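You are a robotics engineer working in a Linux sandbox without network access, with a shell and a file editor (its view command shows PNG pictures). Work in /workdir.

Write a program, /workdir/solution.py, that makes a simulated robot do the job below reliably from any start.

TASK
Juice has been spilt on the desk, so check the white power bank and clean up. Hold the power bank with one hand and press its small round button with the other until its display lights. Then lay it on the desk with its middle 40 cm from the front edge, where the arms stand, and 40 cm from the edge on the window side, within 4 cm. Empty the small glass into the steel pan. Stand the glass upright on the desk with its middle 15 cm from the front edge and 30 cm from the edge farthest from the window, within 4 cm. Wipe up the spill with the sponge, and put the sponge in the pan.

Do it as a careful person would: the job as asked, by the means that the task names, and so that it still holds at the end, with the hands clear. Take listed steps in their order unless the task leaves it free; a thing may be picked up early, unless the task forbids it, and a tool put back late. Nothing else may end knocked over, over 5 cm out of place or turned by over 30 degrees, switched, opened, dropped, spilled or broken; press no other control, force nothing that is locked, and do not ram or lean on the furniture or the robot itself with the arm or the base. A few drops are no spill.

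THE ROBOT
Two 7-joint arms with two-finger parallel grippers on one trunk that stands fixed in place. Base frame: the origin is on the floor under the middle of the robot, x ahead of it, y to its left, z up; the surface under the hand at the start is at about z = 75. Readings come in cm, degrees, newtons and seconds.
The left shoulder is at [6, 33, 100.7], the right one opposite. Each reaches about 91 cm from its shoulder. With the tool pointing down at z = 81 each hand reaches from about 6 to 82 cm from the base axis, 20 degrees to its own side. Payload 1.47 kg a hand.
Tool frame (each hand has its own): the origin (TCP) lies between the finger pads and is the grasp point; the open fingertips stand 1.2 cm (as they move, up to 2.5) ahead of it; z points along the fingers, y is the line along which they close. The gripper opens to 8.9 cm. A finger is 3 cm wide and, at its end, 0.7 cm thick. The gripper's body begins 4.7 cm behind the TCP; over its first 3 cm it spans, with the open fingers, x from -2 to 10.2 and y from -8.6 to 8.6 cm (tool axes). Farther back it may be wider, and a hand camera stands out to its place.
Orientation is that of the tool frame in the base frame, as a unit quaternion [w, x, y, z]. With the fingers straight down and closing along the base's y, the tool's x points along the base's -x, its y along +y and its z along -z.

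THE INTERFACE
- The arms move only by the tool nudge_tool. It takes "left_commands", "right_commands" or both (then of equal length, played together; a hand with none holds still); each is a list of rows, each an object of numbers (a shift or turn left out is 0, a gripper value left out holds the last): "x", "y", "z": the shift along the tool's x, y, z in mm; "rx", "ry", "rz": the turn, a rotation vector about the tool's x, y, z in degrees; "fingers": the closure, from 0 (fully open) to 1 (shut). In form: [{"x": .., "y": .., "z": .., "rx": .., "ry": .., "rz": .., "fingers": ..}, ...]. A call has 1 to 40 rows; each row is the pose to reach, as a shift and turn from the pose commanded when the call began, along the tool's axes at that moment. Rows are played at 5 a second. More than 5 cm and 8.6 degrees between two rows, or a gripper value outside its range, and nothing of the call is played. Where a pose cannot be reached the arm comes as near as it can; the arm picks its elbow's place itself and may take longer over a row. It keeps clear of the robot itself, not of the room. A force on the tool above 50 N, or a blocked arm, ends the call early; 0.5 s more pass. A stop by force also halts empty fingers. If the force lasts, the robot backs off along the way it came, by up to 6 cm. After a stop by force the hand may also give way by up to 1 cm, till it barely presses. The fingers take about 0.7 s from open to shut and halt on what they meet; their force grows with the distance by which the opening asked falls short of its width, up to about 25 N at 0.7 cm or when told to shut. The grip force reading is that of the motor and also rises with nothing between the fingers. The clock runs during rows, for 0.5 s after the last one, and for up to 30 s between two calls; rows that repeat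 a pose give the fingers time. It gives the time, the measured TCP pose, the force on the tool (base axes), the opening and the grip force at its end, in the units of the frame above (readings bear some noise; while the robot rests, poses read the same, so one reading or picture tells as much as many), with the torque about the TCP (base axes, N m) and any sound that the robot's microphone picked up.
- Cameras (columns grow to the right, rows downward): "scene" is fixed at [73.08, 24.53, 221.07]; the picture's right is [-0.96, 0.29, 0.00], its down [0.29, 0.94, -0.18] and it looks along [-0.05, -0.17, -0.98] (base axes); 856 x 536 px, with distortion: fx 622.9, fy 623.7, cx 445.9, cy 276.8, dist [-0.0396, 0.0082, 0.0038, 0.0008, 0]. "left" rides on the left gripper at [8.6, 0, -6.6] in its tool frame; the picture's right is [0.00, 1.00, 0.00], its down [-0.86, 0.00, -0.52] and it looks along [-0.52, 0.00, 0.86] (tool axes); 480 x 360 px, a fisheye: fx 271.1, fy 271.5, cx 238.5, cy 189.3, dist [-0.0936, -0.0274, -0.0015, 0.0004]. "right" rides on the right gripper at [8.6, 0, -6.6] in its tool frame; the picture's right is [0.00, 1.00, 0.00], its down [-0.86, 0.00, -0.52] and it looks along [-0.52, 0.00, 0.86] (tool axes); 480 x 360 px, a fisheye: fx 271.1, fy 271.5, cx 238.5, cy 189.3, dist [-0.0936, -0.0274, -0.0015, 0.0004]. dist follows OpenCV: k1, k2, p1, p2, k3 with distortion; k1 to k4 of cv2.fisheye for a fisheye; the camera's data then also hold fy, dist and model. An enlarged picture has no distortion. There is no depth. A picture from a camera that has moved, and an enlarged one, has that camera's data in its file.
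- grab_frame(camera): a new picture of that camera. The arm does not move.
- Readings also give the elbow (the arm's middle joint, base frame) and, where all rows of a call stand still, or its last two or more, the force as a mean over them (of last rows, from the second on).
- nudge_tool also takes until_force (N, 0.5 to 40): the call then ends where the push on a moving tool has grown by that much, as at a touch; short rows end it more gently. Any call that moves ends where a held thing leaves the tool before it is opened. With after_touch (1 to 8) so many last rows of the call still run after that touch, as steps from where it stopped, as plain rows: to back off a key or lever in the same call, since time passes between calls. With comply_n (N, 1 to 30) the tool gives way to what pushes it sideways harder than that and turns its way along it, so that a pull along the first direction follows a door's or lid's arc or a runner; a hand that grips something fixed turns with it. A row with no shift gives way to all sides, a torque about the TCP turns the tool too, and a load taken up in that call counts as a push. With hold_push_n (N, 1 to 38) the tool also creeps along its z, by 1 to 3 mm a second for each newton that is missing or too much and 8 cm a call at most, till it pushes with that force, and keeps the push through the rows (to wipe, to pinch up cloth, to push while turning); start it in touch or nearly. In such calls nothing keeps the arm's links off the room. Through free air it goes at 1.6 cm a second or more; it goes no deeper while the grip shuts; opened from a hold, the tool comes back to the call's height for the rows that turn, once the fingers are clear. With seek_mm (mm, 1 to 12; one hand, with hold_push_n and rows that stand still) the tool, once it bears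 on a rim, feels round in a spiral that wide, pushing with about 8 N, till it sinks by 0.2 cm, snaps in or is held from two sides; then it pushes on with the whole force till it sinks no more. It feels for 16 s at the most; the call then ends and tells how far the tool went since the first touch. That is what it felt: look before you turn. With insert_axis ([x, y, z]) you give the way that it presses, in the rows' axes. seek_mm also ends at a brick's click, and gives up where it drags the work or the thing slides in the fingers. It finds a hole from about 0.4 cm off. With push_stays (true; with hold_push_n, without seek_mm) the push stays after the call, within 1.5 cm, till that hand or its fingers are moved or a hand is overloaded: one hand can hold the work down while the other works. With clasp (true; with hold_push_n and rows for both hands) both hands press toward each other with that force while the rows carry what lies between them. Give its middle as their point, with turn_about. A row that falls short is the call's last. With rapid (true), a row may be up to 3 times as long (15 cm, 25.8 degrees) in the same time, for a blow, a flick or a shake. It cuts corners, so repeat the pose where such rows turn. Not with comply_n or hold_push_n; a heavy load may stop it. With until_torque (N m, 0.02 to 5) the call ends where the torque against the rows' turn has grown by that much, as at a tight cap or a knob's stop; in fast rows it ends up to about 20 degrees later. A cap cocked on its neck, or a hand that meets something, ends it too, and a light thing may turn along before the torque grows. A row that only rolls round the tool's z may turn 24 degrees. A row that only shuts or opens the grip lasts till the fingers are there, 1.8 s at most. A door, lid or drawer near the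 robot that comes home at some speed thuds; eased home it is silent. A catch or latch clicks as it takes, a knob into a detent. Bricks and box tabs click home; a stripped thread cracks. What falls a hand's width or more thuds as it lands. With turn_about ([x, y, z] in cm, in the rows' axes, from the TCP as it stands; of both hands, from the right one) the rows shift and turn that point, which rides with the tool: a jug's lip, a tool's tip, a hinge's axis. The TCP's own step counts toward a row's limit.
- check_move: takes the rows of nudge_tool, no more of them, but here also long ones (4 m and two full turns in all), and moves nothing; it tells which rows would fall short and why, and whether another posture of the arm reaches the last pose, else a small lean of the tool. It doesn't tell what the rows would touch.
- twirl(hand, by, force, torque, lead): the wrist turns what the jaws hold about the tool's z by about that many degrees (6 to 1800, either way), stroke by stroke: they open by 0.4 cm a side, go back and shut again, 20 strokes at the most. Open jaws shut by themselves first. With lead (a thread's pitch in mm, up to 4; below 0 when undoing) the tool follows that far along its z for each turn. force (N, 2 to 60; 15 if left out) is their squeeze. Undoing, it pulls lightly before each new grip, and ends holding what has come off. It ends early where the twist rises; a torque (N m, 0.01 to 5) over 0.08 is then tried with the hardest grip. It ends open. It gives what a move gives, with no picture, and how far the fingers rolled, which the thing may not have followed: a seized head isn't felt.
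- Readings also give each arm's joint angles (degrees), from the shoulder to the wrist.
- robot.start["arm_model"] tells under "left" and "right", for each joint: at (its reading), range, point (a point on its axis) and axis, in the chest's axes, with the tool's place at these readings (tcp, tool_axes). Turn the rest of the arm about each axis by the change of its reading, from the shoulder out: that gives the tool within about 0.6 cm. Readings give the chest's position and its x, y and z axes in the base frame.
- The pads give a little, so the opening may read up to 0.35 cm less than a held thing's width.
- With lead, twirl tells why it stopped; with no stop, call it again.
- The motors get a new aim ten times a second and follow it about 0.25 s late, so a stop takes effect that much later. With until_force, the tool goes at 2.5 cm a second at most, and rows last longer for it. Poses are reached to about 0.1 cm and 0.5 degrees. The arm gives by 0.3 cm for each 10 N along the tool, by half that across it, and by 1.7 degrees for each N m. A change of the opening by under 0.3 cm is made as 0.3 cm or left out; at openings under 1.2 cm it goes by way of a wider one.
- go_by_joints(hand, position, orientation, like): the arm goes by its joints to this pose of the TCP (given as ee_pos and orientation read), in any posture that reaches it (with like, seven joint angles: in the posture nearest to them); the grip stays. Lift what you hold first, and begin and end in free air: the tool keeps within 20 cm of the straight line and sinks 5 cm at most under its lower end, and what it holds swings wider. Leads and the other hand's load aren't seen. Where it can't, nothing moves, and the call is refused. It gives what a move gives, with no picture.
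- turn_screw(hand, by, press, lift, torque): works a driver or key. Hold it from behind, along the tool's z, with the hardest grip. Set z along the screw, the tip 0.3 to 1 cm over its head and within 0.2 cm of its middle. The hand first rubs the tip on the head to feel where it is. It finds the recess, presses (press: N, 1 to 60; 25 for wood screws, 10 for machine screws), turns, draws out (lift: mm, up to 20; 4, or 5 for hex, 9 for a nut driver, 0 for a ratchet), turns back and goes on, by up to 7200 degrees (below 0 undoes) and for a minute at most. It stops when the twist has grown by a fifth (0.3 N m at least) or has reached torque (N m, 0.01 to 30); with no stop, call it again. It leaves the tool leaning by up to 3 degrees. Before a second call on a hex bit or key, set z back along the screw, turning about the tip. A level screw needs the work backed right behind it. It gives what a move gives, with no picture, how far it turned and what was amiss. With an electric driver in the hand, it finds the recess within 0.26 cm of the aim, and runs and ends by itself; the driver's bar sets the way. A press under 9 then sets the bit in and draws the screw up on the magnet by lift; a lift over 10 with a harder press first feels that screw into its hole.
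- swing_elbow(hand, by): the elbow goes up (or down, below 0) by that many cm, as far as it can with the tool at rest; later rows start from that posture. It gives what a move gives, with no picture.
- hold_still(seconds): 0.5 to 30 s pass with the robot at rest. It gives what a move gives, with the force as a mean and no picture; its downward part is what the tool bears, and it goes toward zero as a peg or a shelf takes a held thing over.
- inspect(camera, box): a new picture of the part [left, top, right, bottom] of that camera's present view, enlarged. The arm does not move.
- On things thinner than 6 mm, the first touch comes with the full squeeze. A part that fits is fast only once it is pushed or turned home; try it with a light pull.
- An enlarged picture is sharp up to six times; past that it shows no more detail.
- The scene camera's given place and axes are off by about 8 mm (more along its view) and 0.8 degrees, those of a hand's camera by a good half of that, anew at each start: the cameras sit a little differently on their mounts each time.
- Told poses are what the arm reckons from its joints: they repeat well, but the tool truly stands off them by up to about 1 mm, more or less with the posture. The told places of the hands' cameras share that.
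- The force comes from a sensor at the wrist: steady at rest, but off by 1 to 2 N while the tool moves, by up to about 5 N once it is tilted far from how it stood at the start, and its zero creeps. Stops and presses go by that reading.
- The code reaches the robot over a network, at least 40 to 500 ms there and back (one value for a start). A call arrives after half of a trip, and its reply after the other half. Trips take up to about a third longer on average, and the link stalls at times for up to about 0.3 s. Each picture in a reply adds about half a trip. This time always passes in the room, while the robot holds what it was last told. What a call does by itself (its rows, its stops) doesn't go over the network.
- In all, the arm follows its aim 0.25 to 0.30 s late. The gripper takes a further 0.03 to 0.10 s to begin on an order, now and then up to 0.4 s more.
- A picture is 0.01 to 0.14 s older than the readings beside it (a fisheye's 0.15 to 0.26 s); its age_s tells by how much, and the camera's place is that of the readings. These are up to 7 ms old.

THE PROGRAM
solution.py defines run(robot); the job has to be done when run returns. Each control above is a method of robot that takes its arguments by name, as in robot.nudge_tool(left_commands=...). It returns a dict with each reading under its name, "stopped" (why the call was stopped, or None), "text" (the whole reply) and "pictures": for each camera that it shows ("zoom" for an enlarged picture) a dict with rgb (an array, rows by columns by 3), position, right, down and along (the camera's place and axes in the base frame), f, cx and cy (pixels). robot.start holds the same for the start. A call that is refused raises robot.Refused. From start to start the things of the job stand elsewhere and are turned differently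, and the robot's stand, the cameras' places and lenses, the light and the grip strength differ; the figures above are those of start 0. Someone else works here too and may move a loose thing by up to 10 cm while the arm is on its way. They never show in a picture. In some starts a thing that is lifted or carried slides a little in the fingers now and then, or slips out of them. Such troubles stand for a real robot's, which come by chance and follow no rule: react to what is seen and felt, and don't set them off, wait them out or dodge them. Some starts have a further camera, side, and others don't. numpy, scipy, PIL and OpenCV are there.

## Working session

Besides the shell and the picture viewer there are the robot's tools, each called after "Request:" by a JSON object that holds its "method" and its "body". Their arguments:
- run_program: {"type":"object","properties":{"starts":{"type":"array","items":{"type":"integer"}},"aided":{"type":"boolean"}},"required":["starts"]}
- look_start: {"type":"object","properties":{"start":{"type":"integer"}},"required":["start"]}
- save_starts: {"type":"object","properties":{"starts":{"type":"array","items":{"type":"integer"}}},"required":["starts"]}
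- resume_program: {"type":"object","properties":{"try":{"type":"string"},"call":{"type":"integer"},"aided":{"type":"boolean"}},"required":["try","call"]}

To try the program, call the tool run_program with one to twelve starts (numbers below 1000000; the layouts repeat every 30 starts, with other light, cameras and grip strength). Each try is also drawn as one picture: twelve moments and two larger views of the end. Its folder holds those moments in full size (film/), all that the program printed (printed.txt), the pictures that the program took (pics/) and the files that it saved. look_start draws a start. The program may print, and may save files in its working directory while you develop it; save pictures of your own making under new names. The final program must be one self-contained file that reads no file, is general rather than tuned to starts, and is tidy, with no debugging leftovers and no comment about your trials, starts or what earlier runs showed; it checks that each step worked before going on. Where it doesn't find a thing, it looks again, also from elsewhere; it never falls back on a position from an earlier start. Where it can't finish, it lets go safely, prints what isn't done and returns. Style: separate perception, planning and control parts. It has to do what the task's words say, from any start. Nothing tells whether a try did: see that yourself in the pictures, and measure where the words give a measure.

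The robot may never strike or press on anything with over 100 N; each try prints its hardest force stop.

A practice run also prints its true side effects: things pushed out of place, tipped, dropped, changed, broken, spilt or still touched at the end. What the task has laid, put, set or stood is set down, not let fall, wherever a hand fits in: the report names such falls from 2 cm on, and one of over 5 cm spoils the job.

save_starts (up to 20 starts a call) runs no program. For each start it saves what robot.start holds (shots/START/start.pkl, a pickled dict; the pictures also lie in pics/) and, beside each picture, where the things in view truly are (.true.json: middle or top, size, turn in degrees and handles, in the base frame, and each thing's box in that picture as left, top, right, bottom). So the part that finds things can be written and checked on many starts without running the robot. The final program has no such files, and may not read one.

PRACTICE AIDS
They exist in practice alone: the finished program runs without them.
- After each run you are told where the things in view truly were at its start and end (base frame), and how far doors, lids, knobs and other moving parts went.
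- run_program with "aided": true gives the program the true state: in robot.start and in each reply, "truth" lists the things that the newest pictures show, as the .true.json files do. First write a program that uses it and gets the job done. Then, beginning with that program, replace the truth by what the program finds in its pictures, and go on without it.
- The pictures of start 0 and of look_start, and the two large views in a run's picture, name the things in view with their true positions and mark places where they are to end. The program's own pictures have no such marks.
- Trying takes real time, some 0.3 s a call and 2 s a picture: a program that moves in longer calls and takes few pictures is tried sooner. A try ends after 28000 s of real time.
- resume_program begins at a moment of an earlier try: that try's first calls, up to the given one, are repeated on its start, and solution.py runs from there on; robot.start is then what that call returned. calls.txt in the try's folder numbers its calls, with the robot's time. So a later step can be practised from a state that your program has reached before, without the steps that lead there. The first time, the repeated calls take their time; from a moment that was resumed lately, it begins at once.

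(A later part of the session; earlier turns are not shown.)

```bash
cd /workdir/dev; cat src/b_eyes.py
```

```text
# ======================================================================================
# Perception: outlines of known size are laid over the pictures where their edges fit
# ======================================================================================

WOOD = 0.35             # the desk top is warmer in colour than this, the room around it is not


class View:
    """One picture with its camera. Its cues are images of log colour, NaN where hidden."""

    def __init__(self, picture, correction=np.zeros(3)):
        self.lens = picture
        self.axes = np.array([picture["right"], picture["down"], picture["along"]])
        self.position = picture["position"] + correction @ self.axes
        smooth = cv2.GaussianBlur(picture["rgb"].astype(np.float32), (0, 0), 0.7)
        red, green, blue = cv2.split(np.log(smooth + 6))
        pale, wide = np.minimum(np.minimum(red, green), blue), np.ones((9, 9), np.uint8)
        foam = 0.45 - np.abs(np.maximum(green, blue) - red - 0.45)      # a dull green or blue
        self.cues = {"pale": pale, "green": green, "yellow": green - blue,
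                     "warm": red - blue, "grey": blue - red,
                     "foam": cv2.morphologyEx(foam.clip(-0.15), cv2.MORPH_OPEN, wide[:5, :5]),
                     "ridge": cv2.morphologyEx(pale, cv2.MORPH_TOPHAT, wide)}

    def project(self, points):
        """Pixel columns and rows of points; far outside the picture if they are not in it."""
        own = np.asarray(points - self.position, np.float32) @ self.axes.T.astype(np.float32)
        x, y, z = np.moveaxis(own, -1, 0)
        aside = np.sqrt(x * x + y * y) + 1e-6
        angle, lens = np.arctan2(aside, z), self.lens
        k1, k2, k3, k4 = map(float, lens["dist"])
        square = angle * angle
        scale = angle * (1 + square * (k1 + square * (k2 + square * (k3 + square * k4)))) / aside
        return (np.where(angle < 1.0, x * scale * lens["f"] + lens["cx"], -1e3).astype(np.float32),
                (y * scale * lens["fy"] + lens["cy"]).astype(np.float32))

    def sample(self, cue, points):
        """The cue at an array of points in space."""
        count = points.size // 3
        columns, rows = (np.resize(part, (count // 512 + 1, 512)) for part in self.project(points))
        values = cv2.remap(self.cues[cue], columns, rows, cv2.INTER_LINEAR, borderValue=np.nan)
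        return values.ravel()[:count].reshape(points.shape[:-1])

    def pixel_size(self, point):
        return np.linalg.norm(point - self.position) / self.lens["f"]

    def doubt(self, point):
        """By about how much a place on the desk may be misjudged from here."""
        ray = point - self.position
        return 0.15 + 0.008 * (ray @ ray) / max(1.0, -ray[2])

    def covered(self, centres, radii):
        """The pixels behind these spheres."""
        mask = np.zeros(self.cues["pale"].shape, np.uint8)
        for centre, radius, column, row in zip(centres, radii, *self.project(centres)):
            if column > -500:
                size = min(radius / self.pixel_size(centre), 500)
                cv2.circle(mask, (round(column), round(row)), round(size), 1, -1)
        return mask > 0

    def without(self, centres, radii):
        """This view, but for what lies behind these spheres."""
        view, mask, hidden = copy(self), self.covered(centres, radii), np.float32("nan")
        view.cues = {name: np.where(mask, hidden, cue) for name, cue in self.cues.items()}
        return view


class Outline:
    """Marks on a thing's edges. Across each the cue falls, outward, by some contrast."""

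    def __init__(self, cue, contrast, marks, period=360.0, grid=1.0, span=(-1.0, 1.0)):
        marks = np.vstack(marks)
        self.cue, self.contrast, self.span = cue, contrast, span
        self.period, self.grid = period, grid
        self.points, self.normals, self.walls = marks[:, :3], marks[:, 3:6], marks[:, 6]

    def contrasts(self, view, poses, reach, every=1):
        """By pose and mark, between points that far to both sides of the edge. Where a
        wall below the edge faces the camera, its foot is the outline."""
        poses = poses.astype(np.float32)
        turns = poses[:, :3, :3].transpose(0, 2, 1)
        points = self.points[::every].astype(np.float32) @ turns + poses[:, None, :3, 3]
        normals = self.normals[::every].astype(np.float32) @ turns
        if self.walls.any():
            facing = (normals * (view.position.astype(np.float32) - points)).sum(-1) > 0
            points[..., 2] -= facing * self.walls[::every]
        inner, outer = (view.sample(self.cue, points + way * reach * normals) for way in self.span)
        return inner - outer

    def scores(self, view, poses, reach, ceiling, every=1):
        parts = np.array_split(poses, len(poses) // 8000 + 1)
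        contrasts = np.vstack([self.contrasts(view, part, reach, every) for part in parts])
        return np.nan_to_num(np.tanh(contrasts / (ceiling * self.contrast))).mean(1)

    def refine(self, view, poses, free):
        """Shifts and turns each pose to where the edges are sharpest. free holds the first
        steps along and about the pose's axes."""
        steps = np.array(list(product(*[(0.0, -size, size) if size else (0.0,) for size in free])))
        finest = 1.3 * view.pixel_size(poses[0, :3, 3])
        for share in (1.0, 1.0, 0.5, 0.5, 0.25, 0.25, 0.12, 0.12, 0.06, 0.06):
            moves = np.tile(np.eye(4), (len(steps), 1, 1))
            moves[:, :3, :3] = Rotation.from_rotvec(share * steps[:, 3:], degrees=True).as_matrix()
            moves[:, :3, 3] = share * steps[:, :3]
            trials = poses[:, None] @ moves
            reach = max(finest, 1.3 * share * max(free[:3]))
            scores = self.scores(view, trials.reshape(-1, 4, 4), reach, 4.0).reshape(len(poses), -1)
            poses = trials[np.arange(len(poses)), scores.argmax(1)]
        return poses[scores.max(1).argmax()]

    def support(self, view, pose):
        """The share of the marks that are in sight, and of those the share that fit."""
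        reach = max(0.33, 2.2 * view.pixel_size(pose[:3, 3]))
        contrasts = self.contrasts(view, pose[None], reach)[0]
        in_sight = np.isfinite(contrasts)
        return in_sight.mean(), (contrasts > self.contrast).sum() / max(1, in_sight.sum())

    def search(self, view, places, yaws):
        """The best fitting pose on the desk, about one of these places and yaws."""
        turns = np.array([level_frame([0.0, 0.0], yaw) for yaw in yaws])
        poses = np.tile(turns, (len(places), 1, 1))
        poses[:, :2, 3] = places.repeat(len(turns), axis=0)
        scores = self.scores(view, poses, 0.9 * self.grid, 1.5, every=3)
        free = (self.grid / 2, self.grid / 2, 0, 0, 0, 4.0 if self.period else 0)
        return self.refine(view, poses[np.argsort(-scores)[:12]], free)


def line_marks(begin, end, count, wall=0.0):
    """Marks (point, normal, height of the wall below); the normals point to the right."""
    along = np.subtract(end, begin) / np.linalg.norm(np.subtract(end, begin))
    shared = np.tile([*np.cross(along, UP), wall], (count, 1))
    return np.hstack([np.linspace(begin, end, count), shared])


def box_marks(middle, length, width, corner, counts, wall=0.0):
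    """Marks on the sides of a level rectangle, clear of its rounded corners."""
    sides, halves = [], [(length / 2, width / 2), (width / 2, length / 2)]
    for turn, (half, out), count in zip((0, 90, 180, 270), halves * 2, counts * 2):
        along, centre = (half - corner) * heading(turn), middle + out * heading(turn - 90)
        sides.append(line_marks(centre - along, centre + along, count, wall))
    return np.vstack(sides)


def ring_marks(radius, height, count):
    outward = np.array([heading(angle) for angle in np.arange(count) * 360 / count])
    return np.hstack([radius * outward + height * UP, outward, np.zeros((count, 1))])


def inward(marks):
    return marks * [1, 1, 1, -1, -1, -1, 1]


OUTLINES = {
    "bank": Outline("pale", 0.25, [
        line_marks([-6.2, -3.28, 2.2], [6.8, -3.28, 2.2], 16, wall=1.9),
        line_marks([7.75, -2.5, 2.2], [7.75, 2.5, 2.2], 10, wall=1.9),
        line_marks([6.8, 3.28, 2.2], [-6.2, 3.28, 2.2], 16, wall=1.9),
        line_marks([-6.72, 2.5, 2.4], [-6.72, -2.5, 2.4], 10),
        inward(box_marks(DISPLAY, 2.65, 1.6, 0.3, (5, 3)))]),
    "sponge": Outline("foam", 0.1, [box_marks([0.0, 0.0, 3.1], 9.5, 6.6, 1.0, (13, 10), 2.9)],
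                      period=180.0),
    "pan": Outline("pale", 0.2, [ring_marks(7.0, PAN_HEIGHT, 61)], period=0.0, grid=0.7),
    "glass": Outline("ridge", 0.08, [ring_marks(2.81, GLASS_HEIGHT, 37),
                                     inward(ring_marks(2.81, GLASS_HEIGHT, 37))],
                     period=0.0, grid=0.3, span=(0.0, 1.6)),
}
HANDLE = Outline("grey", 0.25, [line_marks([8.0, -1.2, 6.2], [20.0, -1.2, 8.8], 13),
                                line_marks([20.0, 1.2, 8.8], [8.0, 1.2, 6.2], 13)])


class Mount:
    """How a hand's camera really sits. It is told by where the open fingers show, whose
    edges stay put from picture to picture while those of the room do not."""

    def __init__(self):
        self.edges, self.correction = [], np.zeros(3)
        pad = box_marks([0.05, -0.83, FULL_GAP / 2], 2.9, 3.85, 0.4, (6, 8))
        back = line_marks([1.5, -1.7, 5.33], [1.5, 0.6, 5.33], 8)
        face = box_marks([0.05, -0.83, FULL_GAP / 2], 1.2, 2.4, 0.2, (2, 3))
        self.rims, self.faces = (np.vstack([marks[:, [0, 2, 1]] * [1, side, 1] for side in (-1, 1)])
                                 for marks in (np.vstack([pad, back]), face))

    def learn(self, picture, tool):
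        view = View(picture)
        logs = cv2.GaussianBlur(np.log(picture["rgb"].astype(np.float32) + 8), (0, 0), 1.5)
        slopes = np.sqrt((np.array(np.gradient(logs, axis=(0, 1))) ** 2).sum((0, 3)))
        self.edges.append(np.tanh(slopes / 0.08))
        view.cues["edge"] = np.mean(self.edges, axis=0)
        best = np.zeros(3)
        for step, count in ((0.12, 12), (0.03, 4)):
            trials = best + step * (np.indices([2 * count + 1] * 3).reshape(3, -1).T - count)
            rims, faces = (np.nanmean(view.sample("edge", transform(tool, points)
                                                  - (trials @ view.axes)[:, None]), axis=1)
                           for points in (self.rims, self.faces))
            best = trials[np.nanargmax(rims - 0.3 * faces)]
        self.correction = best


def find_edge(views, length, poses):
    """Of these poses for an edge of the top (x points outward), the one where the wood ends."""
    edge = Outline("warm", 0.12, [line_marks([0, -length / 2, 0], [0, length / 2, 0], 40)])

    def wood_share(side):
        points = np.vstack([edge.points + side * out * edge.normals for out in (1, 3, 5, 7)])
        points = points[::2] @ poses[:, :3, :3].transpose(0, 2, 1) + poses[:, None, :3, 3]
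        warm = np.hstack([view.sample("warm", points) for view in views])
        return (warm > WOOD).sum(1) / (np.isfinite(warm).sum(1) + 20)

    endings = wood_share(-1) - 3 * wood_share(1)
    rough = poses[endings.argmax()]
    near = poses[np.abs((poses[:, :3, 3] - rough[:3, 3]) @ rough[:3, 0]) < 2.5]
    scores = sum(edge.scores(view, near, reach, 4.0) for view in views for reach in (0.5, 1.2))
    best = near[scores.argmax()]
    contrasts = np.vstack([edge.contrasts(view, best[None], 1.2) for view in views])
    return best if endings.max() > 0.4 and (contrasts > edge.contrast).any(0).mean() > 0.5 else None


def find_desk(views):
    """The desk's front edge, and its side edges where they begin, or None."""
    front = find_edge(views, 80.0, np.array([
        level_frame(-distance * heading(180 + yaw), 180 + yaw)
        for distance, yaw in product(np.arange(12.0, 56.0, 0.25), np.arange(-8.0, 8.1, 0.5))]))
    if front is None:
        return None
    yaw, sides = wrap(azimuth(front[:3, 0]) - 180), []
    for outward in (yaw - 90, yaw + 90):
        sides.append(find_edge(views, 28.0, np.array([
            level_frame(front[:3, 3] + 18 * heading(yaw) + distance * heading(outward), outward)
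            for distance in np.arange(25.0, 95.0, 0.25)])))
    if any(side is None for side in sides):
        return None
    window, far = (side[:3, 3] @ heading(yaw + 90) for side in sides)
    return Desk(front[:3, 3] @ heading(yaw), window, far, yaw)


def without_specks(mask, size):
    return cv2.morphologyEx(mask.astype(np.uint8), cv2.MORPH_OPEN, np.ones((size, size)))


class Clutter:
    """What else is on the desk: all that no view shows as wood. Pale things count as tall."""

    CELL, LOW, TALL = 1.0, 7.0, 32.0

    def __init__(self, views, desk):
        self.cells = lattice([70.0, 0.0], [55.0, 90.0], self.CELL)
        warm, pale = (np.array([view.sample(cue, self.cells) for view in views])
                      for cue in ("warm", "pale"))
        wood, on_desk = warm > WOOD, np.minimum(*desk.inset(self.cells)) > 2.5
        taken = np.isfinite(warm).any(0) & ~wood.any(0) & on_desk
        tall = taken & (pale > np.median(pale[wood]) + 1.1).any(0)
        self.maps = []
        for mask, least in ((taken, 3), (tall, 5)):
            mask = without_specks(mask, least)
            outside, inside = (cv2.distanceTransform(m, cv2.DIST_L2, 5) for m in (1 - mask, mask))
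            self.maps.append(self.CELL * (outside - inside).clip(-99, 99))

    def distances(self, points):
        """From points in space to the low and to the tall clutter."""
        index = np.rint((points[..., :2] - self.cells[0, 0, :2]) / self.CELL).astype(int)
        index = tuple(np.moveaxis(index.clip(0, np.array(self.cells.shape[:2]) - 1), -1, 0))
        return [prism_distance(flat[index], points[..., 2] - DESK_Z - height)
                for flat, height in zip(self.maps, (self.LOW, self.TALL))]


def find_stains(view, desk, middle, half_sizes):
    """(area, width, centre) of the light patches on the wood there, the largest first.
    A sharp rim tells them from the sheen."""
    step = 0.25
    cells = lattice(middle, half_sizes, step)
    light, warm = view.sample("green", cells), view.sample("warm", cells)
    wood = distance_transform_edt((warm > WOOD - 0.05) & (np.minimum(*desk.inset(cells)) > 0.5)) > 3
    if not wood.any():
        return []
    nearest_wood = distance_transform_edt(~wood, return_distances=False, return_indices=True)
    levels = (40 * light[tuple(nearest_wood)]).astype(np.uint8)
    light = cv2.GaussianBlur(levels / 40, (0, 0), 1.0)
    excess = light - cv2.medianBlur(levels, 71) / 40
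    count, labels = cv2.connectedComponents(without_specks(wood & (excess > 0.2), 4))
    stains, rim = [], cv2.getStructuringElement(cv2.MORPH_ELLIPSE, (7, 7))
    for label in range(1, count):
        patch = (labels == label).astype(np.uint8)
        inner, outer = patch > cv2.erode(patch, rim), cv2.dilate(patch, rim) > patch
        if np.median(light[inner]) - np.median(light[outer]) > 0.19:
            width = 2 * step * distance_transform_edt(patch).max()
            stains.append((patch.sum() * step ** 2, width, cells[patch > 0].mean(0)[:2]))
    return sorted(stains, key=lambda stain: -stain[0])


class Eyes:
    """Turns the hands' pictures into what the scene holds, and into checks of the work."""

    def __init__(self, body, scene):
        self.body, self.scene = body, scene
        self.mounts, self.overviews = {hand: Mount() for hand in HANDS}, []

    def view(self, hand, picture):
        """The view of a picture just taken, without what the robot itself hides."""
        if self.body.gap(hand) > FULL_GAP - 0.1 and len(self.mounts[hand].edges) < 8:
            self.mounts[hand].learn(picture, self.body.pose(hand))
        parts = [part for side in HANDS for part in self.body.models[side].spheres(
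            self.body.posture(side), self.body.gap(side)).values()]
        return View(picture, self.mounts[hand].correction).without(
            np.vstack([centres[0] for centres, _ in parts]),
            np.hstack([radii for _, radii in parts]) + 0.25)

    def load_pose(self, hand):
        return self.body.pose(hand) @ np.linalg.inv(self.scene.held[hand].grip)

    def _past(self, view, lying=()):
        """The view without what the loads, and these things on the desk, hide."""
        poses = [(hold.name, self.load_pose(hand), 0.6)
                 for hand, hold in self.scene.held.items() if hold]
        poses += [(name, self.scene.things[name].frame, 1.5) for name in lying if name in SPHERES]
        for name, pose, margin in poses:
            spheres = np.array(SPHERES[name])
            view = view.without(transform(pose, spheres[:, :3]), spheres[:, 3] + margin)
        return view

    # ---- where things are -----------------------------------------------------------

    def _note(self, view, name, pose):
        """Takes a sighting over, unless a surer one agrees with it."""
        known, period = self.scene.things.get(name), OUTLINES[name].period
        found = Thing(pose[:2, 3], known.yaw if known else 0.0, view.doubt(pose[:3, 3]))
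        if period:
            found.yaw += wrap(azimuth(pose[:3, 0]) - found.yaw, period)
        elif name == "pan":
            turned = np.array([level_frame(found.xy, yaw) for yaw in range(0, 360, 2)])
            fits = np.tanh(HANDLE.contrasts(view, turned, 1.1) / (2 * HANDLE.contrast))
            scores = np.nan_to_num(fits - 0.45).mean(1)
            if not known or scores.max() > 0.22:
                found.yaw = azimuth(turned[scores.argmax(), :3, 0])
        if (not known or found.doubt < known.doubt + 0.1 or abs(wrap(found.yaw - known.yaw)) > 12
                or found.distance(known.xy) > 1.5 * (found.doubt + known.doubt)):
            self.scene.things[name] = found

    def _search(self, view, name, middle, half_sizes):
        """Looks for a thing in that area, wherever no other one shows; True if it is there."""
        outline, free = OUTLINES[name], self._past(view, self.scene.lying().keys() - {name})
        places = lattice(middle, half_sizes, outline.grid) + outline.points[0, 2] * UP
        places = places[np.isfinite(free.sample("pale", places))]
        if self.scene.desk:
            places = places[np.minimum(*self.scene.desk.inset(places)) > 0]
        if not len(places):
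            return False
        pose = outline.search(view, places[:, :2], np.arange(0.0, outline.period or 1.0, 9.0))
        in_sight, fit = outline.support(view, pose)
        if in_sight > 0.6 and fit > 0.78:
            self._note(view, name, pose)
        return in_sight > 0.6 and fit > 0.78

    def _track(self, view, name):
        """Looks for a thing where it was, or if that place is empty, round about."""
        outline, known = OUTLINES[name], self.scene.things[name]
        if outline.support(view, known.frame)[0] < 0.25:
            return False
        yaws = known.yaw + np.array([-9.0, 0.0, 9.0] if outline.period else [0.0])
        pose = outline.search(view, lattice(known.xy, 1.5, 0.3).reshape(-1, 3)[:, :2], yaws)
        in_sight, fit = outline.support(view, pose)
        if fit > 0.75 and in_sight > (0.62 if outline.period else 0.45):
            self._note(view, name, pose)
            return True
        if fit > 0.75 and in_sight > 0.35 and known.distance(pose[:2, 3]) < 0.6:
            return True
        return self._search(view, name, known.xy, 13.0)

    def sees(self, view, wanted):
        """Brings the things on the desk up to date; True if the wanted one is in the view."""
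        view = self._past(view)
        seen = [name for name in self.scene.lying() if name in OUTLINES and self._track(view, name)]
        if wanted == "spill":
            return self._find_spill(view, self.scene.things["spill"].xy, 16.0)
        return wanted in seen

    def _search_desk(self, view, name):
        if name == "spill":
            return self._find_spill(view, [60.0, 0.0], [45.0, 75.0])
        return self._search(self._past(view), name, [60.0, 0.0], [45.0, 75.0])

    def _map_clutter(self):
        views = [self._past(view, self.scene.things) for view in self.overviews]
        self.scene.clutter = Clutter(views, self.scene.desk)

    def search(self, view, name):
        """Looks for a thing all over the desk; True if it is found."""
        missed, found = name not in self.scene.things, self._search_desk(view, name)
        if missed and found:
            self._map_clutter()
        return found

    def _find_spill(self, view, middle, half_sizes):
        view, known = self._past(view, self.scene.lying()), self.scene.things.get("spill")
        for area, width, xy in find_stains(view, self.scene.desk, middle, half_sizes):
            hidden = np.isnan(view.sample("pale", lattice(xy, 5.0, 1.0))).mean()
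            if 18 < area < min(150, 3 * width ** 2) and width > 3.8 and hidden < 0.4:
                found = Thing(xy, 0.0, view.doubt(np.append(xy, DESK_Z)) + 6 * hidden)
                if not known or found.doubt < known.doubt:
                    self.scene.things["spill"] = found
                return True
        return False

    def survey(self, views):
        """Finds the desk and all on it; True if nothing is missed."""
        self.scene.desk, self.overviews = find_desk(views), views
        if not self.scene.desk:
            return False
        for name, view in product([*OUTLINES, "spill"], views):
            self._search_desk(view, name)
        self._map_clutter()
        return len(self.scene.things) > len(OUTLINES)

    def refine_hold(self, view, hand):
        """Measures how the bank really lies in that hand; True if it is seen there."""
        outline, pose = OUTLINES["bank"], self.load_pose(hand)
        shifts = product(np.arange(-1.6, 1.7, 0.4), repeat=3)
        poses = np.array([shifted(pose, shift) for shift in shifts])
        poses = poses[np.argsort(-outline.scores(view, poses, 0.4, 1.5))[:3]]
        pose = outline.refine(view, poses, (0.3, 0.3, 0.5, 0.0, 3.0, 2.0))
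        in_sight, fit = outline.support(view, pose)
        if in_sight > 0.4 and fit > 0.7:
            self.scene.held[hand] = Hold("bank", np.linalg.inv(pose) @ self.body.pose(hand))
        return in_sight > 0.4 and fit > 0.7

    # ---- how the work went ----------------------------------------------------------

    def display_is_lit(self, view, hand):
        """Whether figures as pale as the bank's case show within its display."""
        if not self.refine_hold(view, hand):
            return False
        patch = lattice([0.0, 0.0], [0.9, 0.4], 0.05) - DESK_Z * UP
        display, case = (view.sample("pale", transform(self.load_pose(hand), middle + patch))
                         for middle in (DISPLAY, DISPLAY * [1, 0, 1]))
        return (display > np.nanmedian(case) - 0.4).mean() > 0.1

    def _share(self, view, name, height, half_size, cue, level):
        """The share of a level square over a thing's middle where a cue passes that level."""
        square = lattice(self.scene.things[name].xy, half_size, 0.2) + height * UP
        return (view.sample(cue, square) > level).mean()

    def glass_is_empty(self, view):
        return self._share(view, "glass", 1.2, 1.2, "yellow", 1.1) < 0.3

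    def sponge_is_in_pan(self, view):
        return self._share(view, "pan", SPONGE_SIZE[2], 4.0, "foam", 0.15) > 0.45

    def is_clean(self, view):
        """Whether the spill's place is in sight and bare. What is left becomes the spill."""
        spill, view = self.scene.things["spill"], self._past(view, self.scene.lying())
        for area, _, xy in find_stains(view, self.scene.desk, spill.xy, 16.0):
            if area > 1.0 and spill.distance(xy) < 7.0:
                self.scene.things["spill"] = Thing(xy)
                return False
        return np.isfinite(view.sample("pale", lattice(spill.xy, 4.0, 0.5))).mean() > 0.7
```

```bash
cd /workdir/dev; cat src/c_plan.py
```

```text
# ======================================================================================
# Planning: grips and manoeuvres are proposed, rehearsed with the whole arm and ranked
# ======================================================================================

# The options of a manoeuvre have their own key tool poses. They share the fingers' opening
# and what may be touched. A route is a feasible option with its first and last posture;
# that of a carry also has the key poses that lead up to it, after a swing of the elbow or not.
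Option = namedtuple("Option", "cost keys note", defaults=(None,))
Manoeuvre = namedtuple("Manoeuvre", "options gap touches", defaults=(FULL_GAP, ()))
Route = namedtuple("Route", "cost keys note start end swing lead", defaults=((),))

HOVER = 9.0             # above a grasp, where the hand looks once more
LIFT = 4.0              # above the desk, where carrying begins and ends
WALL_GAP = 4.5          # beyond the desk's side edges there may be a wall
STAND_OFF = 8.0         # short of the pan, where the load does not hide it
PRESS_HOVER = 6.0
SPONGE_GAP = 4.2
STOW_GAP = 6.6          # just lets the sponge go, while the fingers are inside the pan
RIM_ROOM = 0.82         # between the opened fingers and the pan, which a touch would tip


def make_grip(back, height, camera_side, tilt):
    return frame([-back, 0.0, height], hand_axes(camera_side, tilt))


def pressing_grips():
    """(cost, grip) across the bank, the hand leaning away from the button."""
    return [(0.0, make_grip(2.0, 2.75, 0.0, 54.0)), (0.3, make_grip(2.0, 2.7, 180.0, -28.0)),
            (0.6, make_grip(2.5, 2.75, 0.0, 46.0)), (1.0, make_grip(2.5, 2.65, 180.0, -20.0))]


def pouring_grips():
    """(cost, grip) round the glass, from behind and above so that the mouth stays free."""
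    return [((58 - tilt) / 8, make_grip(0.4, 4.95, 0.0, tilt)) for tilt in (58.0, 50.0, 42.0)]


def plain_grips(name):
    """(cost, grip) just to move a thing. Slanted grips reach farther."""
    if name == "glass":
        return pouring_grips() + [(3.0, make_grip(0.0, 5.2, 0.0, 20.0))]
    if name == "bank":
        return [(abs(tilt) / 40, make_grip(0.0, 2.7 if tilt else 2.4, side, tilt))
                for side in (0.0, 180.0) for tilt in (0.0, -20.0, 20.0, 35.0, 50.0)]
    return [(tilt / 30, level_frame([0.0, 0.0], side, -DESK_Z) @ make_grip(back, up, 0.0, tilt))
            for side in (0.0, 180.0)
            for tilt, back, up in ((0.0, 0.0, 3.3), (18.0, 0.1, 3.5), (30.0, 0.1, 3.7),
                                   (42.0, 0.1, 3.8), (52.0, 0.7, 3.9))]


def sphere_gap(part, obstacle):
    """The least distance between two sets of spheres, for each posture."""
    (centres, radii), (others, other_radii) = part, obstacle
    squares = ((centres ** 2).sum(-1)[:, :, None] + (others ** 2).sum(-1)[:, None]
               - 2 * centres @ others.transpose(0, 2, 1))
    return (np.sqrt(np.maximum(squares, 0)) - radii[:, None] - other_radii).min((1, 2))


def first(routes, what):
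    for route in routes:
        return route
    raise Setback(f"found no way to {what}")


class Planner:
    """Finds routes for one arm while the other one stands still."""

    BATCH = 24
    # The room that each part needs, and that it would like to have.
    ROOM = {"upper arm": (2.0, 6.0), "forearm": (1.5, 5.0), "wrist": (1.0, 4.5),
            "hand": (0.45, 3.0), "fingers": (0.3, 2.0), "load": (0.4, 2.5)}

    def __init__(self, body, scene):
        self.body, self.scene = body, scene

    # ---- clearance ------------------------------------------------------------------

    def _from_things(self, points, touches):
        """Distance to the things on the desk. If the pan's floor may be touched, only its
        wall and handle count."""
        distance = np.full(points.shape[:-1], np.inf)
        for name, thing in self.scene.lying().items():
            if name in touches:
                continue
            own = (points - thing.frame[:3, 3]) @ thing.frame[:3, :3]
            for x, length, width, radius, height in PRISMS[name]:
                along, across = np.abs(own[..., 0] - x) - length, np.abs(own[..., 1]) - width
                flat = prism_distance(along, across) - radius
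                if name == "pan" and x == 0 and "pan floor" in touches:
                    flat, height = np.abs(flat + 0.3), height - 0.6
                distance = np.minimum(distance, prism_distance(flat, own[..., 2] - height))
        return distance

    def _room(self, hand, postures, gap, touches, hold, beside):
        """For each part and posture: the room to firm things, and to low clutter."""
        scene, models = self.scene, self.body.models
        parts = models[hand].spheres(postures, gap, hold)
        its_hold = scene.held[other(hand)]
        partner = models[other(hand)].spheres(
            self.body.posture(other(hand)) if beside is None else beside,
            self.body.gap(other(hand)), None if its_hold and its_hold.name in touches else its_hold)
        partner = (np.concatenate([centres for centres, _ in partner.values()], 1),
                   np.concatenate([radii for _, radii in partner.values()]))
        firm, soft = {}, {}
        for name, (centres, radii) in parts.items():
            spared = ("spill",) if name != "load" else ("pan",) * ("pan floor" in touches)
            distance = self._from_things(centres, touches + spared)
            if name not in ("fingers", "load"):
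                distance = np.minimum(distance, centres[..., 2] - DESK_Z + 0.5)
            if scene.desk:
                distance = np.minimum(distance, scene.desk.inset(centres)[1] + WALL_GAP)
            low = np.full_like(distance, np.inf)
            if scene.clutter:
                low, tall = scene.clutter.distances(centres)
                distance = np.minimum(distance, tall)
            if name != "upper arm":
                for model in models.values():
                    off = centres - model.shoulder
                    column = prism_distance(np.hypot(off[..., 0], off[..., 1]) - 7.0, off[..., 2])
                    distance = np.minimum(distance, column)
            firm[name] = np.minimum((distance - radii).min(1), sphere_gap(parts[name], partner))
            if name in ("hand", "fingers", "load"):
                for link in ("upper arm", "forearm"):
                    firm[name] = np.minimum(firm[name], sphere_gap(parts[name], parts[link]) + 1)
            soft[name] = (low - radii).min(1)
        return firm, soft

    def _risk(self, hand, tracks, gap, touches=(), hold=None, beside=None, underway=True):
        """A cost for each run of postures; it is infinite where something is hit. An arm
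        that is under way may leave a tight place."""
        count, length = tracks.shape[:2]
        firm, soft = self._room(hand, tracks.reshape(-1, 7), gap, touches, hold, beside)
        risk = np.zeros(count)
        for name, room in firm.items():
            (needed, wanted), room = self.ROOM[name], room.reshape(count, length)
            needed = np.minimum(needed, room[:, 0] - 0.05 if underway else np.inf)
            blocked = (room.min(1) < needed) | (room[:, -1] < 0)
            risk += np.where(blocked, np.inf, 6 * np.maximum(0, 1 - room.min(1) / wanted) ** 2)
            risk += 0.6 * np.maximum(0, 1.5 - soft[name].reshape(count, length).min(1))
        limits = self.body.models[hand].limits
        spare = np.degrees(np.minimum(tracks - limits[:, 0], limits[:, 1] - tracks).min(2))
        cramped = spare.min(1) < np.minimum(7.0, spare[:, 0] - 0.5 if underway else np.inf)
        return risk + np.where(cramped, np.inf, 3 * np.maximum(0, 1 - spare.min(1) / 30) ** 2)

    # ---- rehearsal ------------------------------------------------------------------

    def _rehearse(self, hand, manoeuvre, given, hold, beside):
        """The best feasible route for each option and bend of the wrist."""
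        model, options = self.body.models[hand], manoeuvre.options
        paths = [densify(option.keys, 3.5, 10.0) for option in options]
        length = max(map(len, paths))
        paths = np.array([path + path[-1:] * (length - len(path)) for path in paths])
        if given is None:
            starts = model.postures_for(paths[:, 0])
            costs = 0.25 * np.abs(starts - self.body.posture(hand)).max(-1)
        else:
            starts = np.tile(given, (len(options), 1, 1, 1))
            costs = np.tile(0.7 * np.arange(len(given)), (len(options), 1, 1))
        owner, bend, variant = np.indices(costs.shape).reshape(3, -1)
        alive, tracks = np.arange(len(owner)), np.zeros((len(owner), length, 7))
        postures = starts.reshape(-1, 7)
        for index in range(length):
            postures, miss = model.solve(paths[owner[alive], index], postures, 3)
            tracks[alive, index] = postures
            alive, postures = alive[miss < 0.25], postures[miss < 0.25]
            if not len(alive):
                return []
        tracks = tracks[alive]
        haste = np.abs(np.diff(tracks, axis=1, prepend=tracks[:, :1])).max((1, 2))
        elbows = sum(model.elbow_out(model.forward(tracks[:, end])[1])[0] ** 2 for end in (0, -1))
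        costs = (costs.ravel()[alive] + 8 * np.maximum(0, haste - 0.25) + elbows / 500
                 + self._risk(hand, tracks, manoeuvre.gap, manoeuvre.touches, hold, beside,
                              underway=given is not None))
        routes = {}
        for rank in np.argsort(costs)[:np.isfinite(costs).sum()]:
            index = alive[rank]
            option, swing = options[owner[index]], given is not None and variant[index] > 0
            routes.setdefault((owner[index], bend[index]), Route(
                option.cost + costs[rank], option.keys, option.note, *tracks[rank, [0, -1]], swing))
        return list(routes.values())

    def routes(self, hand, manoeuvre, hold=None, given=None, beside=None):
        """Feasible routes, about the best first. They begin in any posture, or in one of the
        given ones; the other arm stands as it does, or in the posture beside."""
        shoulder = self.body.models[hand].shoulder
        options = sorted((option for option in manoeuvre.options if all(
            np.linalg.norm(key[:3, 3] - 22 * key[:3, 2] - shoulder) < 76
            for key in option.keys)), key=lambda option: option.cost)
        found = []
        while options:
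            batch, options = manoeuvre._replace(options=options[:self.BATCH]), options[self.BATCH:]
            found += self._rehearse(hand, batch, given, hold, beside)
            found.sort(key=lambda route: route.cost)
            while found and (not options or found[0].cost < options[0].cost + 2.0):
                yield found.pop(0)

    def carries(self, hand, manoeuvre, after=None, may_swing=True):
        """Routes that carry the load into the manoeuvre, from where it is now or from where
        it is lifted to after a grasp."""
        here, posture, hold = self.body.pose(hand), self.body.posture(hand), self.scene.held[hand]
        if after:
            here, hold = shifted(after.keys[-1], LIFT * UP), after.note[0]
            posture = self.body.models[hand].solve(here[None], after.end[None], 4)[0][0]
            manoeuvre = manoeuvre._replace(touches=manoeuvre.touches + (hold.name,))
        given = [posture] + [self.body.models[hand].elbow_raised(posture)] * may_swing
        workable = self.routes(hand, manoeuvre, hold)
        for _ in range(6):
            options = [Option(route.cost + cost, lead + route.keys, (len(lead), route.note))
                       for route in islice(workable, 12)
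                       for cost, lead in self._leads(here, route.keys[0])]
            for route in self.routes(hand, manoeuvre._replace(options=options), hold, given):
                count, note = route.note
                lead, keys = route.keys[:count + 1], route.keys[count:]
                yield route._replace(lead=lead, keys=keys, note=note)

    def is_feasible(self, hand, manoeuvre, keys):
        """Whether the load can go on through these poses from how the arm really stands."""
        onward = manoeuvre._replace(options=[Option(0.0, [self.body.pose(hand)] + keys)])
        return any(self.routes(hand, onward, self.scene.held[hand], [self.body.posture(hand)]))

    @staticmethod
    def _leads(here, entry):
        """(cost, key poses) up, across and down, at some heights and either way round."""
        half_turns = (0.0, 180.0) if np.linalg.norm(turn_between(here, entry)) > 90 else (0.0,)
        low, high = sorted([here[2, 3], entry[2, 3]])
        heights = {max(high, low + rise) for rise in (0, 4.5, 9)}
        for height, half_turn in product(heights, half_turns):
            ends = [shifted(pose, (height - pose[2, 3]) * UP) for pose in (here, entry)]
            middle = blend(*ends, [0.5])[0]
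            middle[:3, :3] = level_frame([0, 0], half_turn)[:3, :3] @ middle[:3, :3]
            yield (height - high) / 12 + half_turn / 180, [here, ends[0], middle, ends[1]]

    def pick(self, hand, name, grips, onward):
        """The best grasp after which the manoeuvre onward(hand, grip) can be done, or None."""
        best, grasp = None, self.grasp(name, self.scene.things[name], grips)
        for route in islice(self.routes(hand, grasp), 10):
            if best and route.cost + 1.5 > best.cost:
                break
            sequel = next(self.carries(hand, onward(hand, route.note[0].grip), after=route), None)
            if sequel and (not best or route.cost + sequel.cost < best.cost):
                best = route._replace(cost=route.cost + sequel.cost)
        return best

    def _leg_costs(self, hand, begins, ends):
        """The costs of going joint by joint from each of some postures to its end."""
        tracks = np.linspace(*np.broadcast_arrays(begins, ends), 18, axis=1)
        heights = self.body.models[hand].forward(tracks.reshape(-1, 7))[0][:, 2, 3].reshape(-1, 18)
        sag = np.minimum(heights[:, [0, -1]].min(1), DESK_Z + 16) - heights.min(1)
        return (self._risk(hand, tracks, self.body.gap(hand)) + 0.5 * np.maximum(sag, 0)
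                + 0.4 + 0.1 * np.abs(tracks[:, -1] - tracks[:, 0]).max(1))

    def way(self, hand, goal):
        """Postures by which the empty hand gets to the goal posture, the cheapest chain
        over a few plain stops or else over many scattered ones."""
        model, ends = self.body.models[hand], np.array([self.body.posture(hand), goal])
        tools = model.forward(ends)[0]
        tools[:, 2, 3] = np.maximum(tools[:, 2, 3], DESK_Z + 27)
        folded = np.radians([0.0, -35.0, 0.0, 120.0, 0.0, 90.0, 0.0])
        stops = np.vstack([ends, model.solve(tools, ends, 12)[0], folded])
        scatter = np.random.default_rng(0)
        for count in (0, 14, 20):
            mixes = scatter.dirichlet([0.5] * 5, (count, 7))
            extra = (mixes * stops[:5].T).sum(2) + scatter.normal(0.0, 0.2, (count, 7))
            extra = extra.clip(model.limits[:, 0] + 0.3, model.limits[:, 1] - 0.3)
            stops = np.vstack([stops, extra])
            legs = np.array([self._leg_costs(hand, stop, stops) for stop in stops])
            before = dijkstra(legs, indices=0, return_predecessors=True)[1]
            if before[1] >= 0:
                chain = [1]
                while before[chain[0]]:
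                    chain.insert(0, before[chain[0]])
                return stops[chain]
        raise Setback(f"the {hand} arm has no free way")

    # ---- manoeuvres -----------------------------------------------------------------

    def _bearing(self, hand, xy):
        return azimuth(xy[:2] - self.body.models[hand].shoulder[:2])

    def rest(self, hand):
        below = self.body.models[hand].shoulder * [1, 1, 0] + (DESK_Z + 33) * UP
        return Manoeuvre([
            Option(abs(turn) / 20, [frame(below + 27 * heading(turn), hand_axes(turn))])
            for turn in (0.0, -15.0, 15.0, -30.0, 30.0)])

    def view(self, hand, xy, distance, above_middle=8.0):
        """The camera sees that place so many degrees above the middle of its picture."""
        options = []
        for turn, slant in product((0.0, -25.0, 25.0, -55.0, 55.0), (0.0, 12.0, 24.0, 36.0, 48.0)):
            side = self._bearing(hand, xy) + turn
            axes = hand_axes(side, CAMERA_SLANT - above_middle + slant)
            camera = (np.append(xy, DESK_Z) + distance * np.cos(np.radians(slant)) * UP
                      - distance * np.sin(np.radians(slant)) * heading(side))
            pose = frame(camera - axes @ CAMERA_AT, axes)
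            options.append(Option(abs(turn) / 50 + slant / 10, [pose]))
        return Manoeuvre(options)

    @staticmethod
    def grasp(name, thing, grips):
        """Straight down round a thing. The note is the hold and how it is turned on it."""
        options = []
        for (cost, grip), turn in product(grips, range(0, 360, 15) if name == "glass" else [0]):
            pose = level_frame(thing.xy, thing.yaw + turn) @ grip
            keys = [shifted(pose, HOVER * UP), pose]
            options.append(Option(cost, keys, (Hold(name, grip), turn)))
        return Manoeuvre(options, touches=(name,))

    @staticmethod
    def _lay(grip, spots):
        """Straight down onto the desk, at one of the spots (cost, xy, yaw); it is the note."""
        return Manoeuvre([
            Option(cost, [level_frame(xy, yaw, up) @ grip for up in (LIFT, 0)], Thing(xy, yaw))
            for cost, xy, yaw in spots])

    def lay_at_goal(self, name, grip):
        misses = [np.zeros(2)] + [2.0 * heading(angle)[:2] for angle in range(0, 360, 60)]
        return self._lay(grip, [(2.5 * np.linalg.norm(miss), self.scene.desk.goal(name) + miss, yaw)
                                for miss, yaw in product(misses, range(0, 360, 15))])

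    def lay_aside(self, hand, grip, near):
        """Within easy reach, and else as near to that place as may be."""
        shoulder, spots = self.body.models[hand].shoulder, []
        for reach, angle in product((42.0, 50.0, 58.0), range(-48, 49, 12)):
            xy = (shoulder + reach * heading(angle))[:2]
            if min(self.scene.desk.inset(xy)) > 10:
                spots += [(np.linalg.norm(xy - near[:2]) / 12, xy, angle + turn)
                          for turn in range(0, 360, 45)]
        return self._lay(grip, spots)

    def present(self, hand, grip):
        """The bank is held above dry desk with its button toward the other hand."""
        toward = np.sign(self.body.models[other(hand)].shoulder[1])
        spill, options = self.scene.things.get("spill"), []
        for x, y, turn, height in product((40.0, 46.0, 52.0, 58.0), (-2.0, -10.0, -18.0, -26.0),
                                          (50.0, 70.0, 90.0, 115.0), (LIFT, LIFT + 8)):
            cost = abs(x - 48) / 12 + abs(y + 10) / 12 + abs(turn - 80) / 40 + (height - LIFT) / 3
            bank = level_frame([x, toward * y], toward * turn, height)
            if spill:
                cost += min(2.0, max(0.0, 13.0 - spill.distance(bank[:, 3])) / 3)
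            options.append(Option(cost, [bank @ grip]))
        return Manoeuvre(options, BANK_SIZE[1])

    @staticmethod
    def press_pose(bank, turn, lean):
        """The shut fingers' lowest edge on the button, the hand leaning off the bank's end."""
        axes = bank[:3, :3] @ hand_axes(turn, -lean)
        return frame(transform(bank, BUTTON) - axes @ [1.2, 0.0, fingertip(0.0)], axes)

    def press(self, bank):
        options = []
        for turn, lean in product((0.0, -20.0, 20.0, -45.0, 45.0), (12.0, 20.0)):
            pose = self.press_pose(bank, turn, lean)
            options.append(Option(abs(turn) / 40 + (lean - 12) / 10,
                                  [shifted(pose, PRESS_HOVER * UP), pose], (turn, lean)))
        return Manoeuvre(options, 0.0, ("bank",))

    @staticmethod
    def _pour_keys(grip, pan, side, roll, short, height):
        """The glass comes from where the pan shows beyond it, and rolls over its lip, which
        stays above the pan and sinks meanwhile."""
        tilt, in_hand = np.degrees(np.arctan2(grip[2, 0], -grip[2, 2])), np.linalg.inv(grip)
        last_tilt = 108.0 - 0.58 * tilt
        keys = []
        for share in np.linspace(0.0, 1.0, 9):
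            axes, probe = (hand_axes(side, tilt + (last_tilt - tilt) * part, roll * part)
                           for part in (share, max(share, 0.1)))
            mouth = probe @ in_hand[:3, 2]
            outward = heading(azimuth(mouth))
            downhill = outward * mouth[2] - UP * (outward @ mouth)
            lip = transform(in_hand, GLASS_HEIGHT * UP) + GLASS_RADIUS * probe.T @ downhill
            above = PAN_HEIGHT + height + 5.0 * (1 - share) ** 1.5
            aim = np.append(pan.xy, DESK_Z + above) - 1.5 * outward - short * heading(side)
            keys.append(frame(aim - axes @ lip, axes))
        return [shifted(keys[0], -STAND_OFF * heading(side))] + keys

    def pour(self, hand, grip):
        pan, options = self.scene.things["pan"], []
        for turn, roll, short, height in product(range(-90, 91, 15), (-128.0, 128.0), (0.0, 1.8),
                                                 (5.0, 7.0)):
            side = self._bearing(hand, pan.xy) + turn
            options.append(Option(abs(turn) / 60 + 1.2 * short + 0.5 * (height - 5),
                                  self._pour_keys(grip, pan, side, roll, short, height)))
        return Manoeuvre(options, 2 * GLASS_RADIUS)

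    def wipe(self, _hand, grip):
        """To and fro across the spill, the sponge's broad side ahead, in three lanes."""
        spill, options = self.scene.things["spill"], []
        for yaw, (back, forth) in product(range(0, 360, 20), ((7, 7), (7, 3), (3, 7), (4, 4))):
            strokes = [(0.0, 0.0), (0.0, forth), (-1.5, -back), (-1.5, forth), (1.5, -back),
                       (1.5, forth), (0.0, -back), (0.0, 0.0)]
            keys = [level_frame(transform(level_frame(spill.xy, yaw), [x, y, 0.0]), yaw) @ grip
                    for x, y in strokes]
            options.append(Option((14 - back - forth) / 3, [shifted(keys[0], LIFT * UP)] + keys))
        return Manoeuvre(options, SPONGE_GAP, ("spill",))

    def _least_rise(self, pose):
        """How far above this pose in the pan the fingers can open without touching it."""
        fingers, rises = np.array(finger_spheres(STOW_GAP)), np.arange(0.4, 4.3, 0.1)
        centres = transform(pose, fingers[:, :3]) + rises[:, None, None] * UP
        room = self._from_things(centres, ("sponge", "spill", "pan floor")) - fingers[:, 3]
        return min(rises[room.min(1) > RIM_ROOM], default=None)

    def stow(self, hand, grip):
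        """The sponge comes from where the pan shows beyond it, and goes down into the pan
        as far as the hand fits in."""
        pan, options = self.scene.things["pan"], []
        own_side, middle = azimuth(grip[:3, 1]) + 90, SPONGE_SIZE[2] / 2 * UP
        for turn, pitch, short in product(range(-88, 89, 22), (0.0, -10.0, -4.0, 4.0, 10.0, 20.0),
                                          (0.0, 0.4, 0.8)):
            side = self._bearing(hand, pan.xy) + turn
            axes = hand_axes(side, pitch) @ hand_axes(own_side).T
            centre = np.append(pan.xy, DESK_Z + PAN_FLOOR) + middle - short * heading(side)
            bottom = frame(centre - axes @ middle, axes) @ grip
            rise = self._least_rise(bottom)
            if rise:
                above = shifted(bottom, (PAN_HEIGHT + 2.5) * UP)
                keys = [shifted(above, 3.5 * UP - STAND_OFF * heading(side)), above,
                        shifted(bottom, rise * UP)]
                cost = abs(turn) / 90 + abs(pitch) / 12 + short + rise ** 3
                options.append(Option(cost, keys, rise))
        return Manoeuvre(options, STOW_GAP, ("spill", "pan floor"))

    def stowing_grips(self, hand):
        """The sponge's grips with which it can be put into the pan, with the cost of that."""
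        grips = plain_grips("sponge")
        half, rated = len(grips) // 2, []
        for (cost, grip), (_, reversed_grip) in zip(grips[:half], grips[half:]):
            manoeuvre = self.stow(hand, grip)
            manoeuvre = manoeuvre._replace(touches=manoeuvre.touches + ("sponge",))
            for route in islice(self.routes(hand, manoeuvre, Hold("sponge", grip)), 1):
                rated += [(cost + route.cost, grip), (cost + route.cost, reversed_grip)]
        return rated
```

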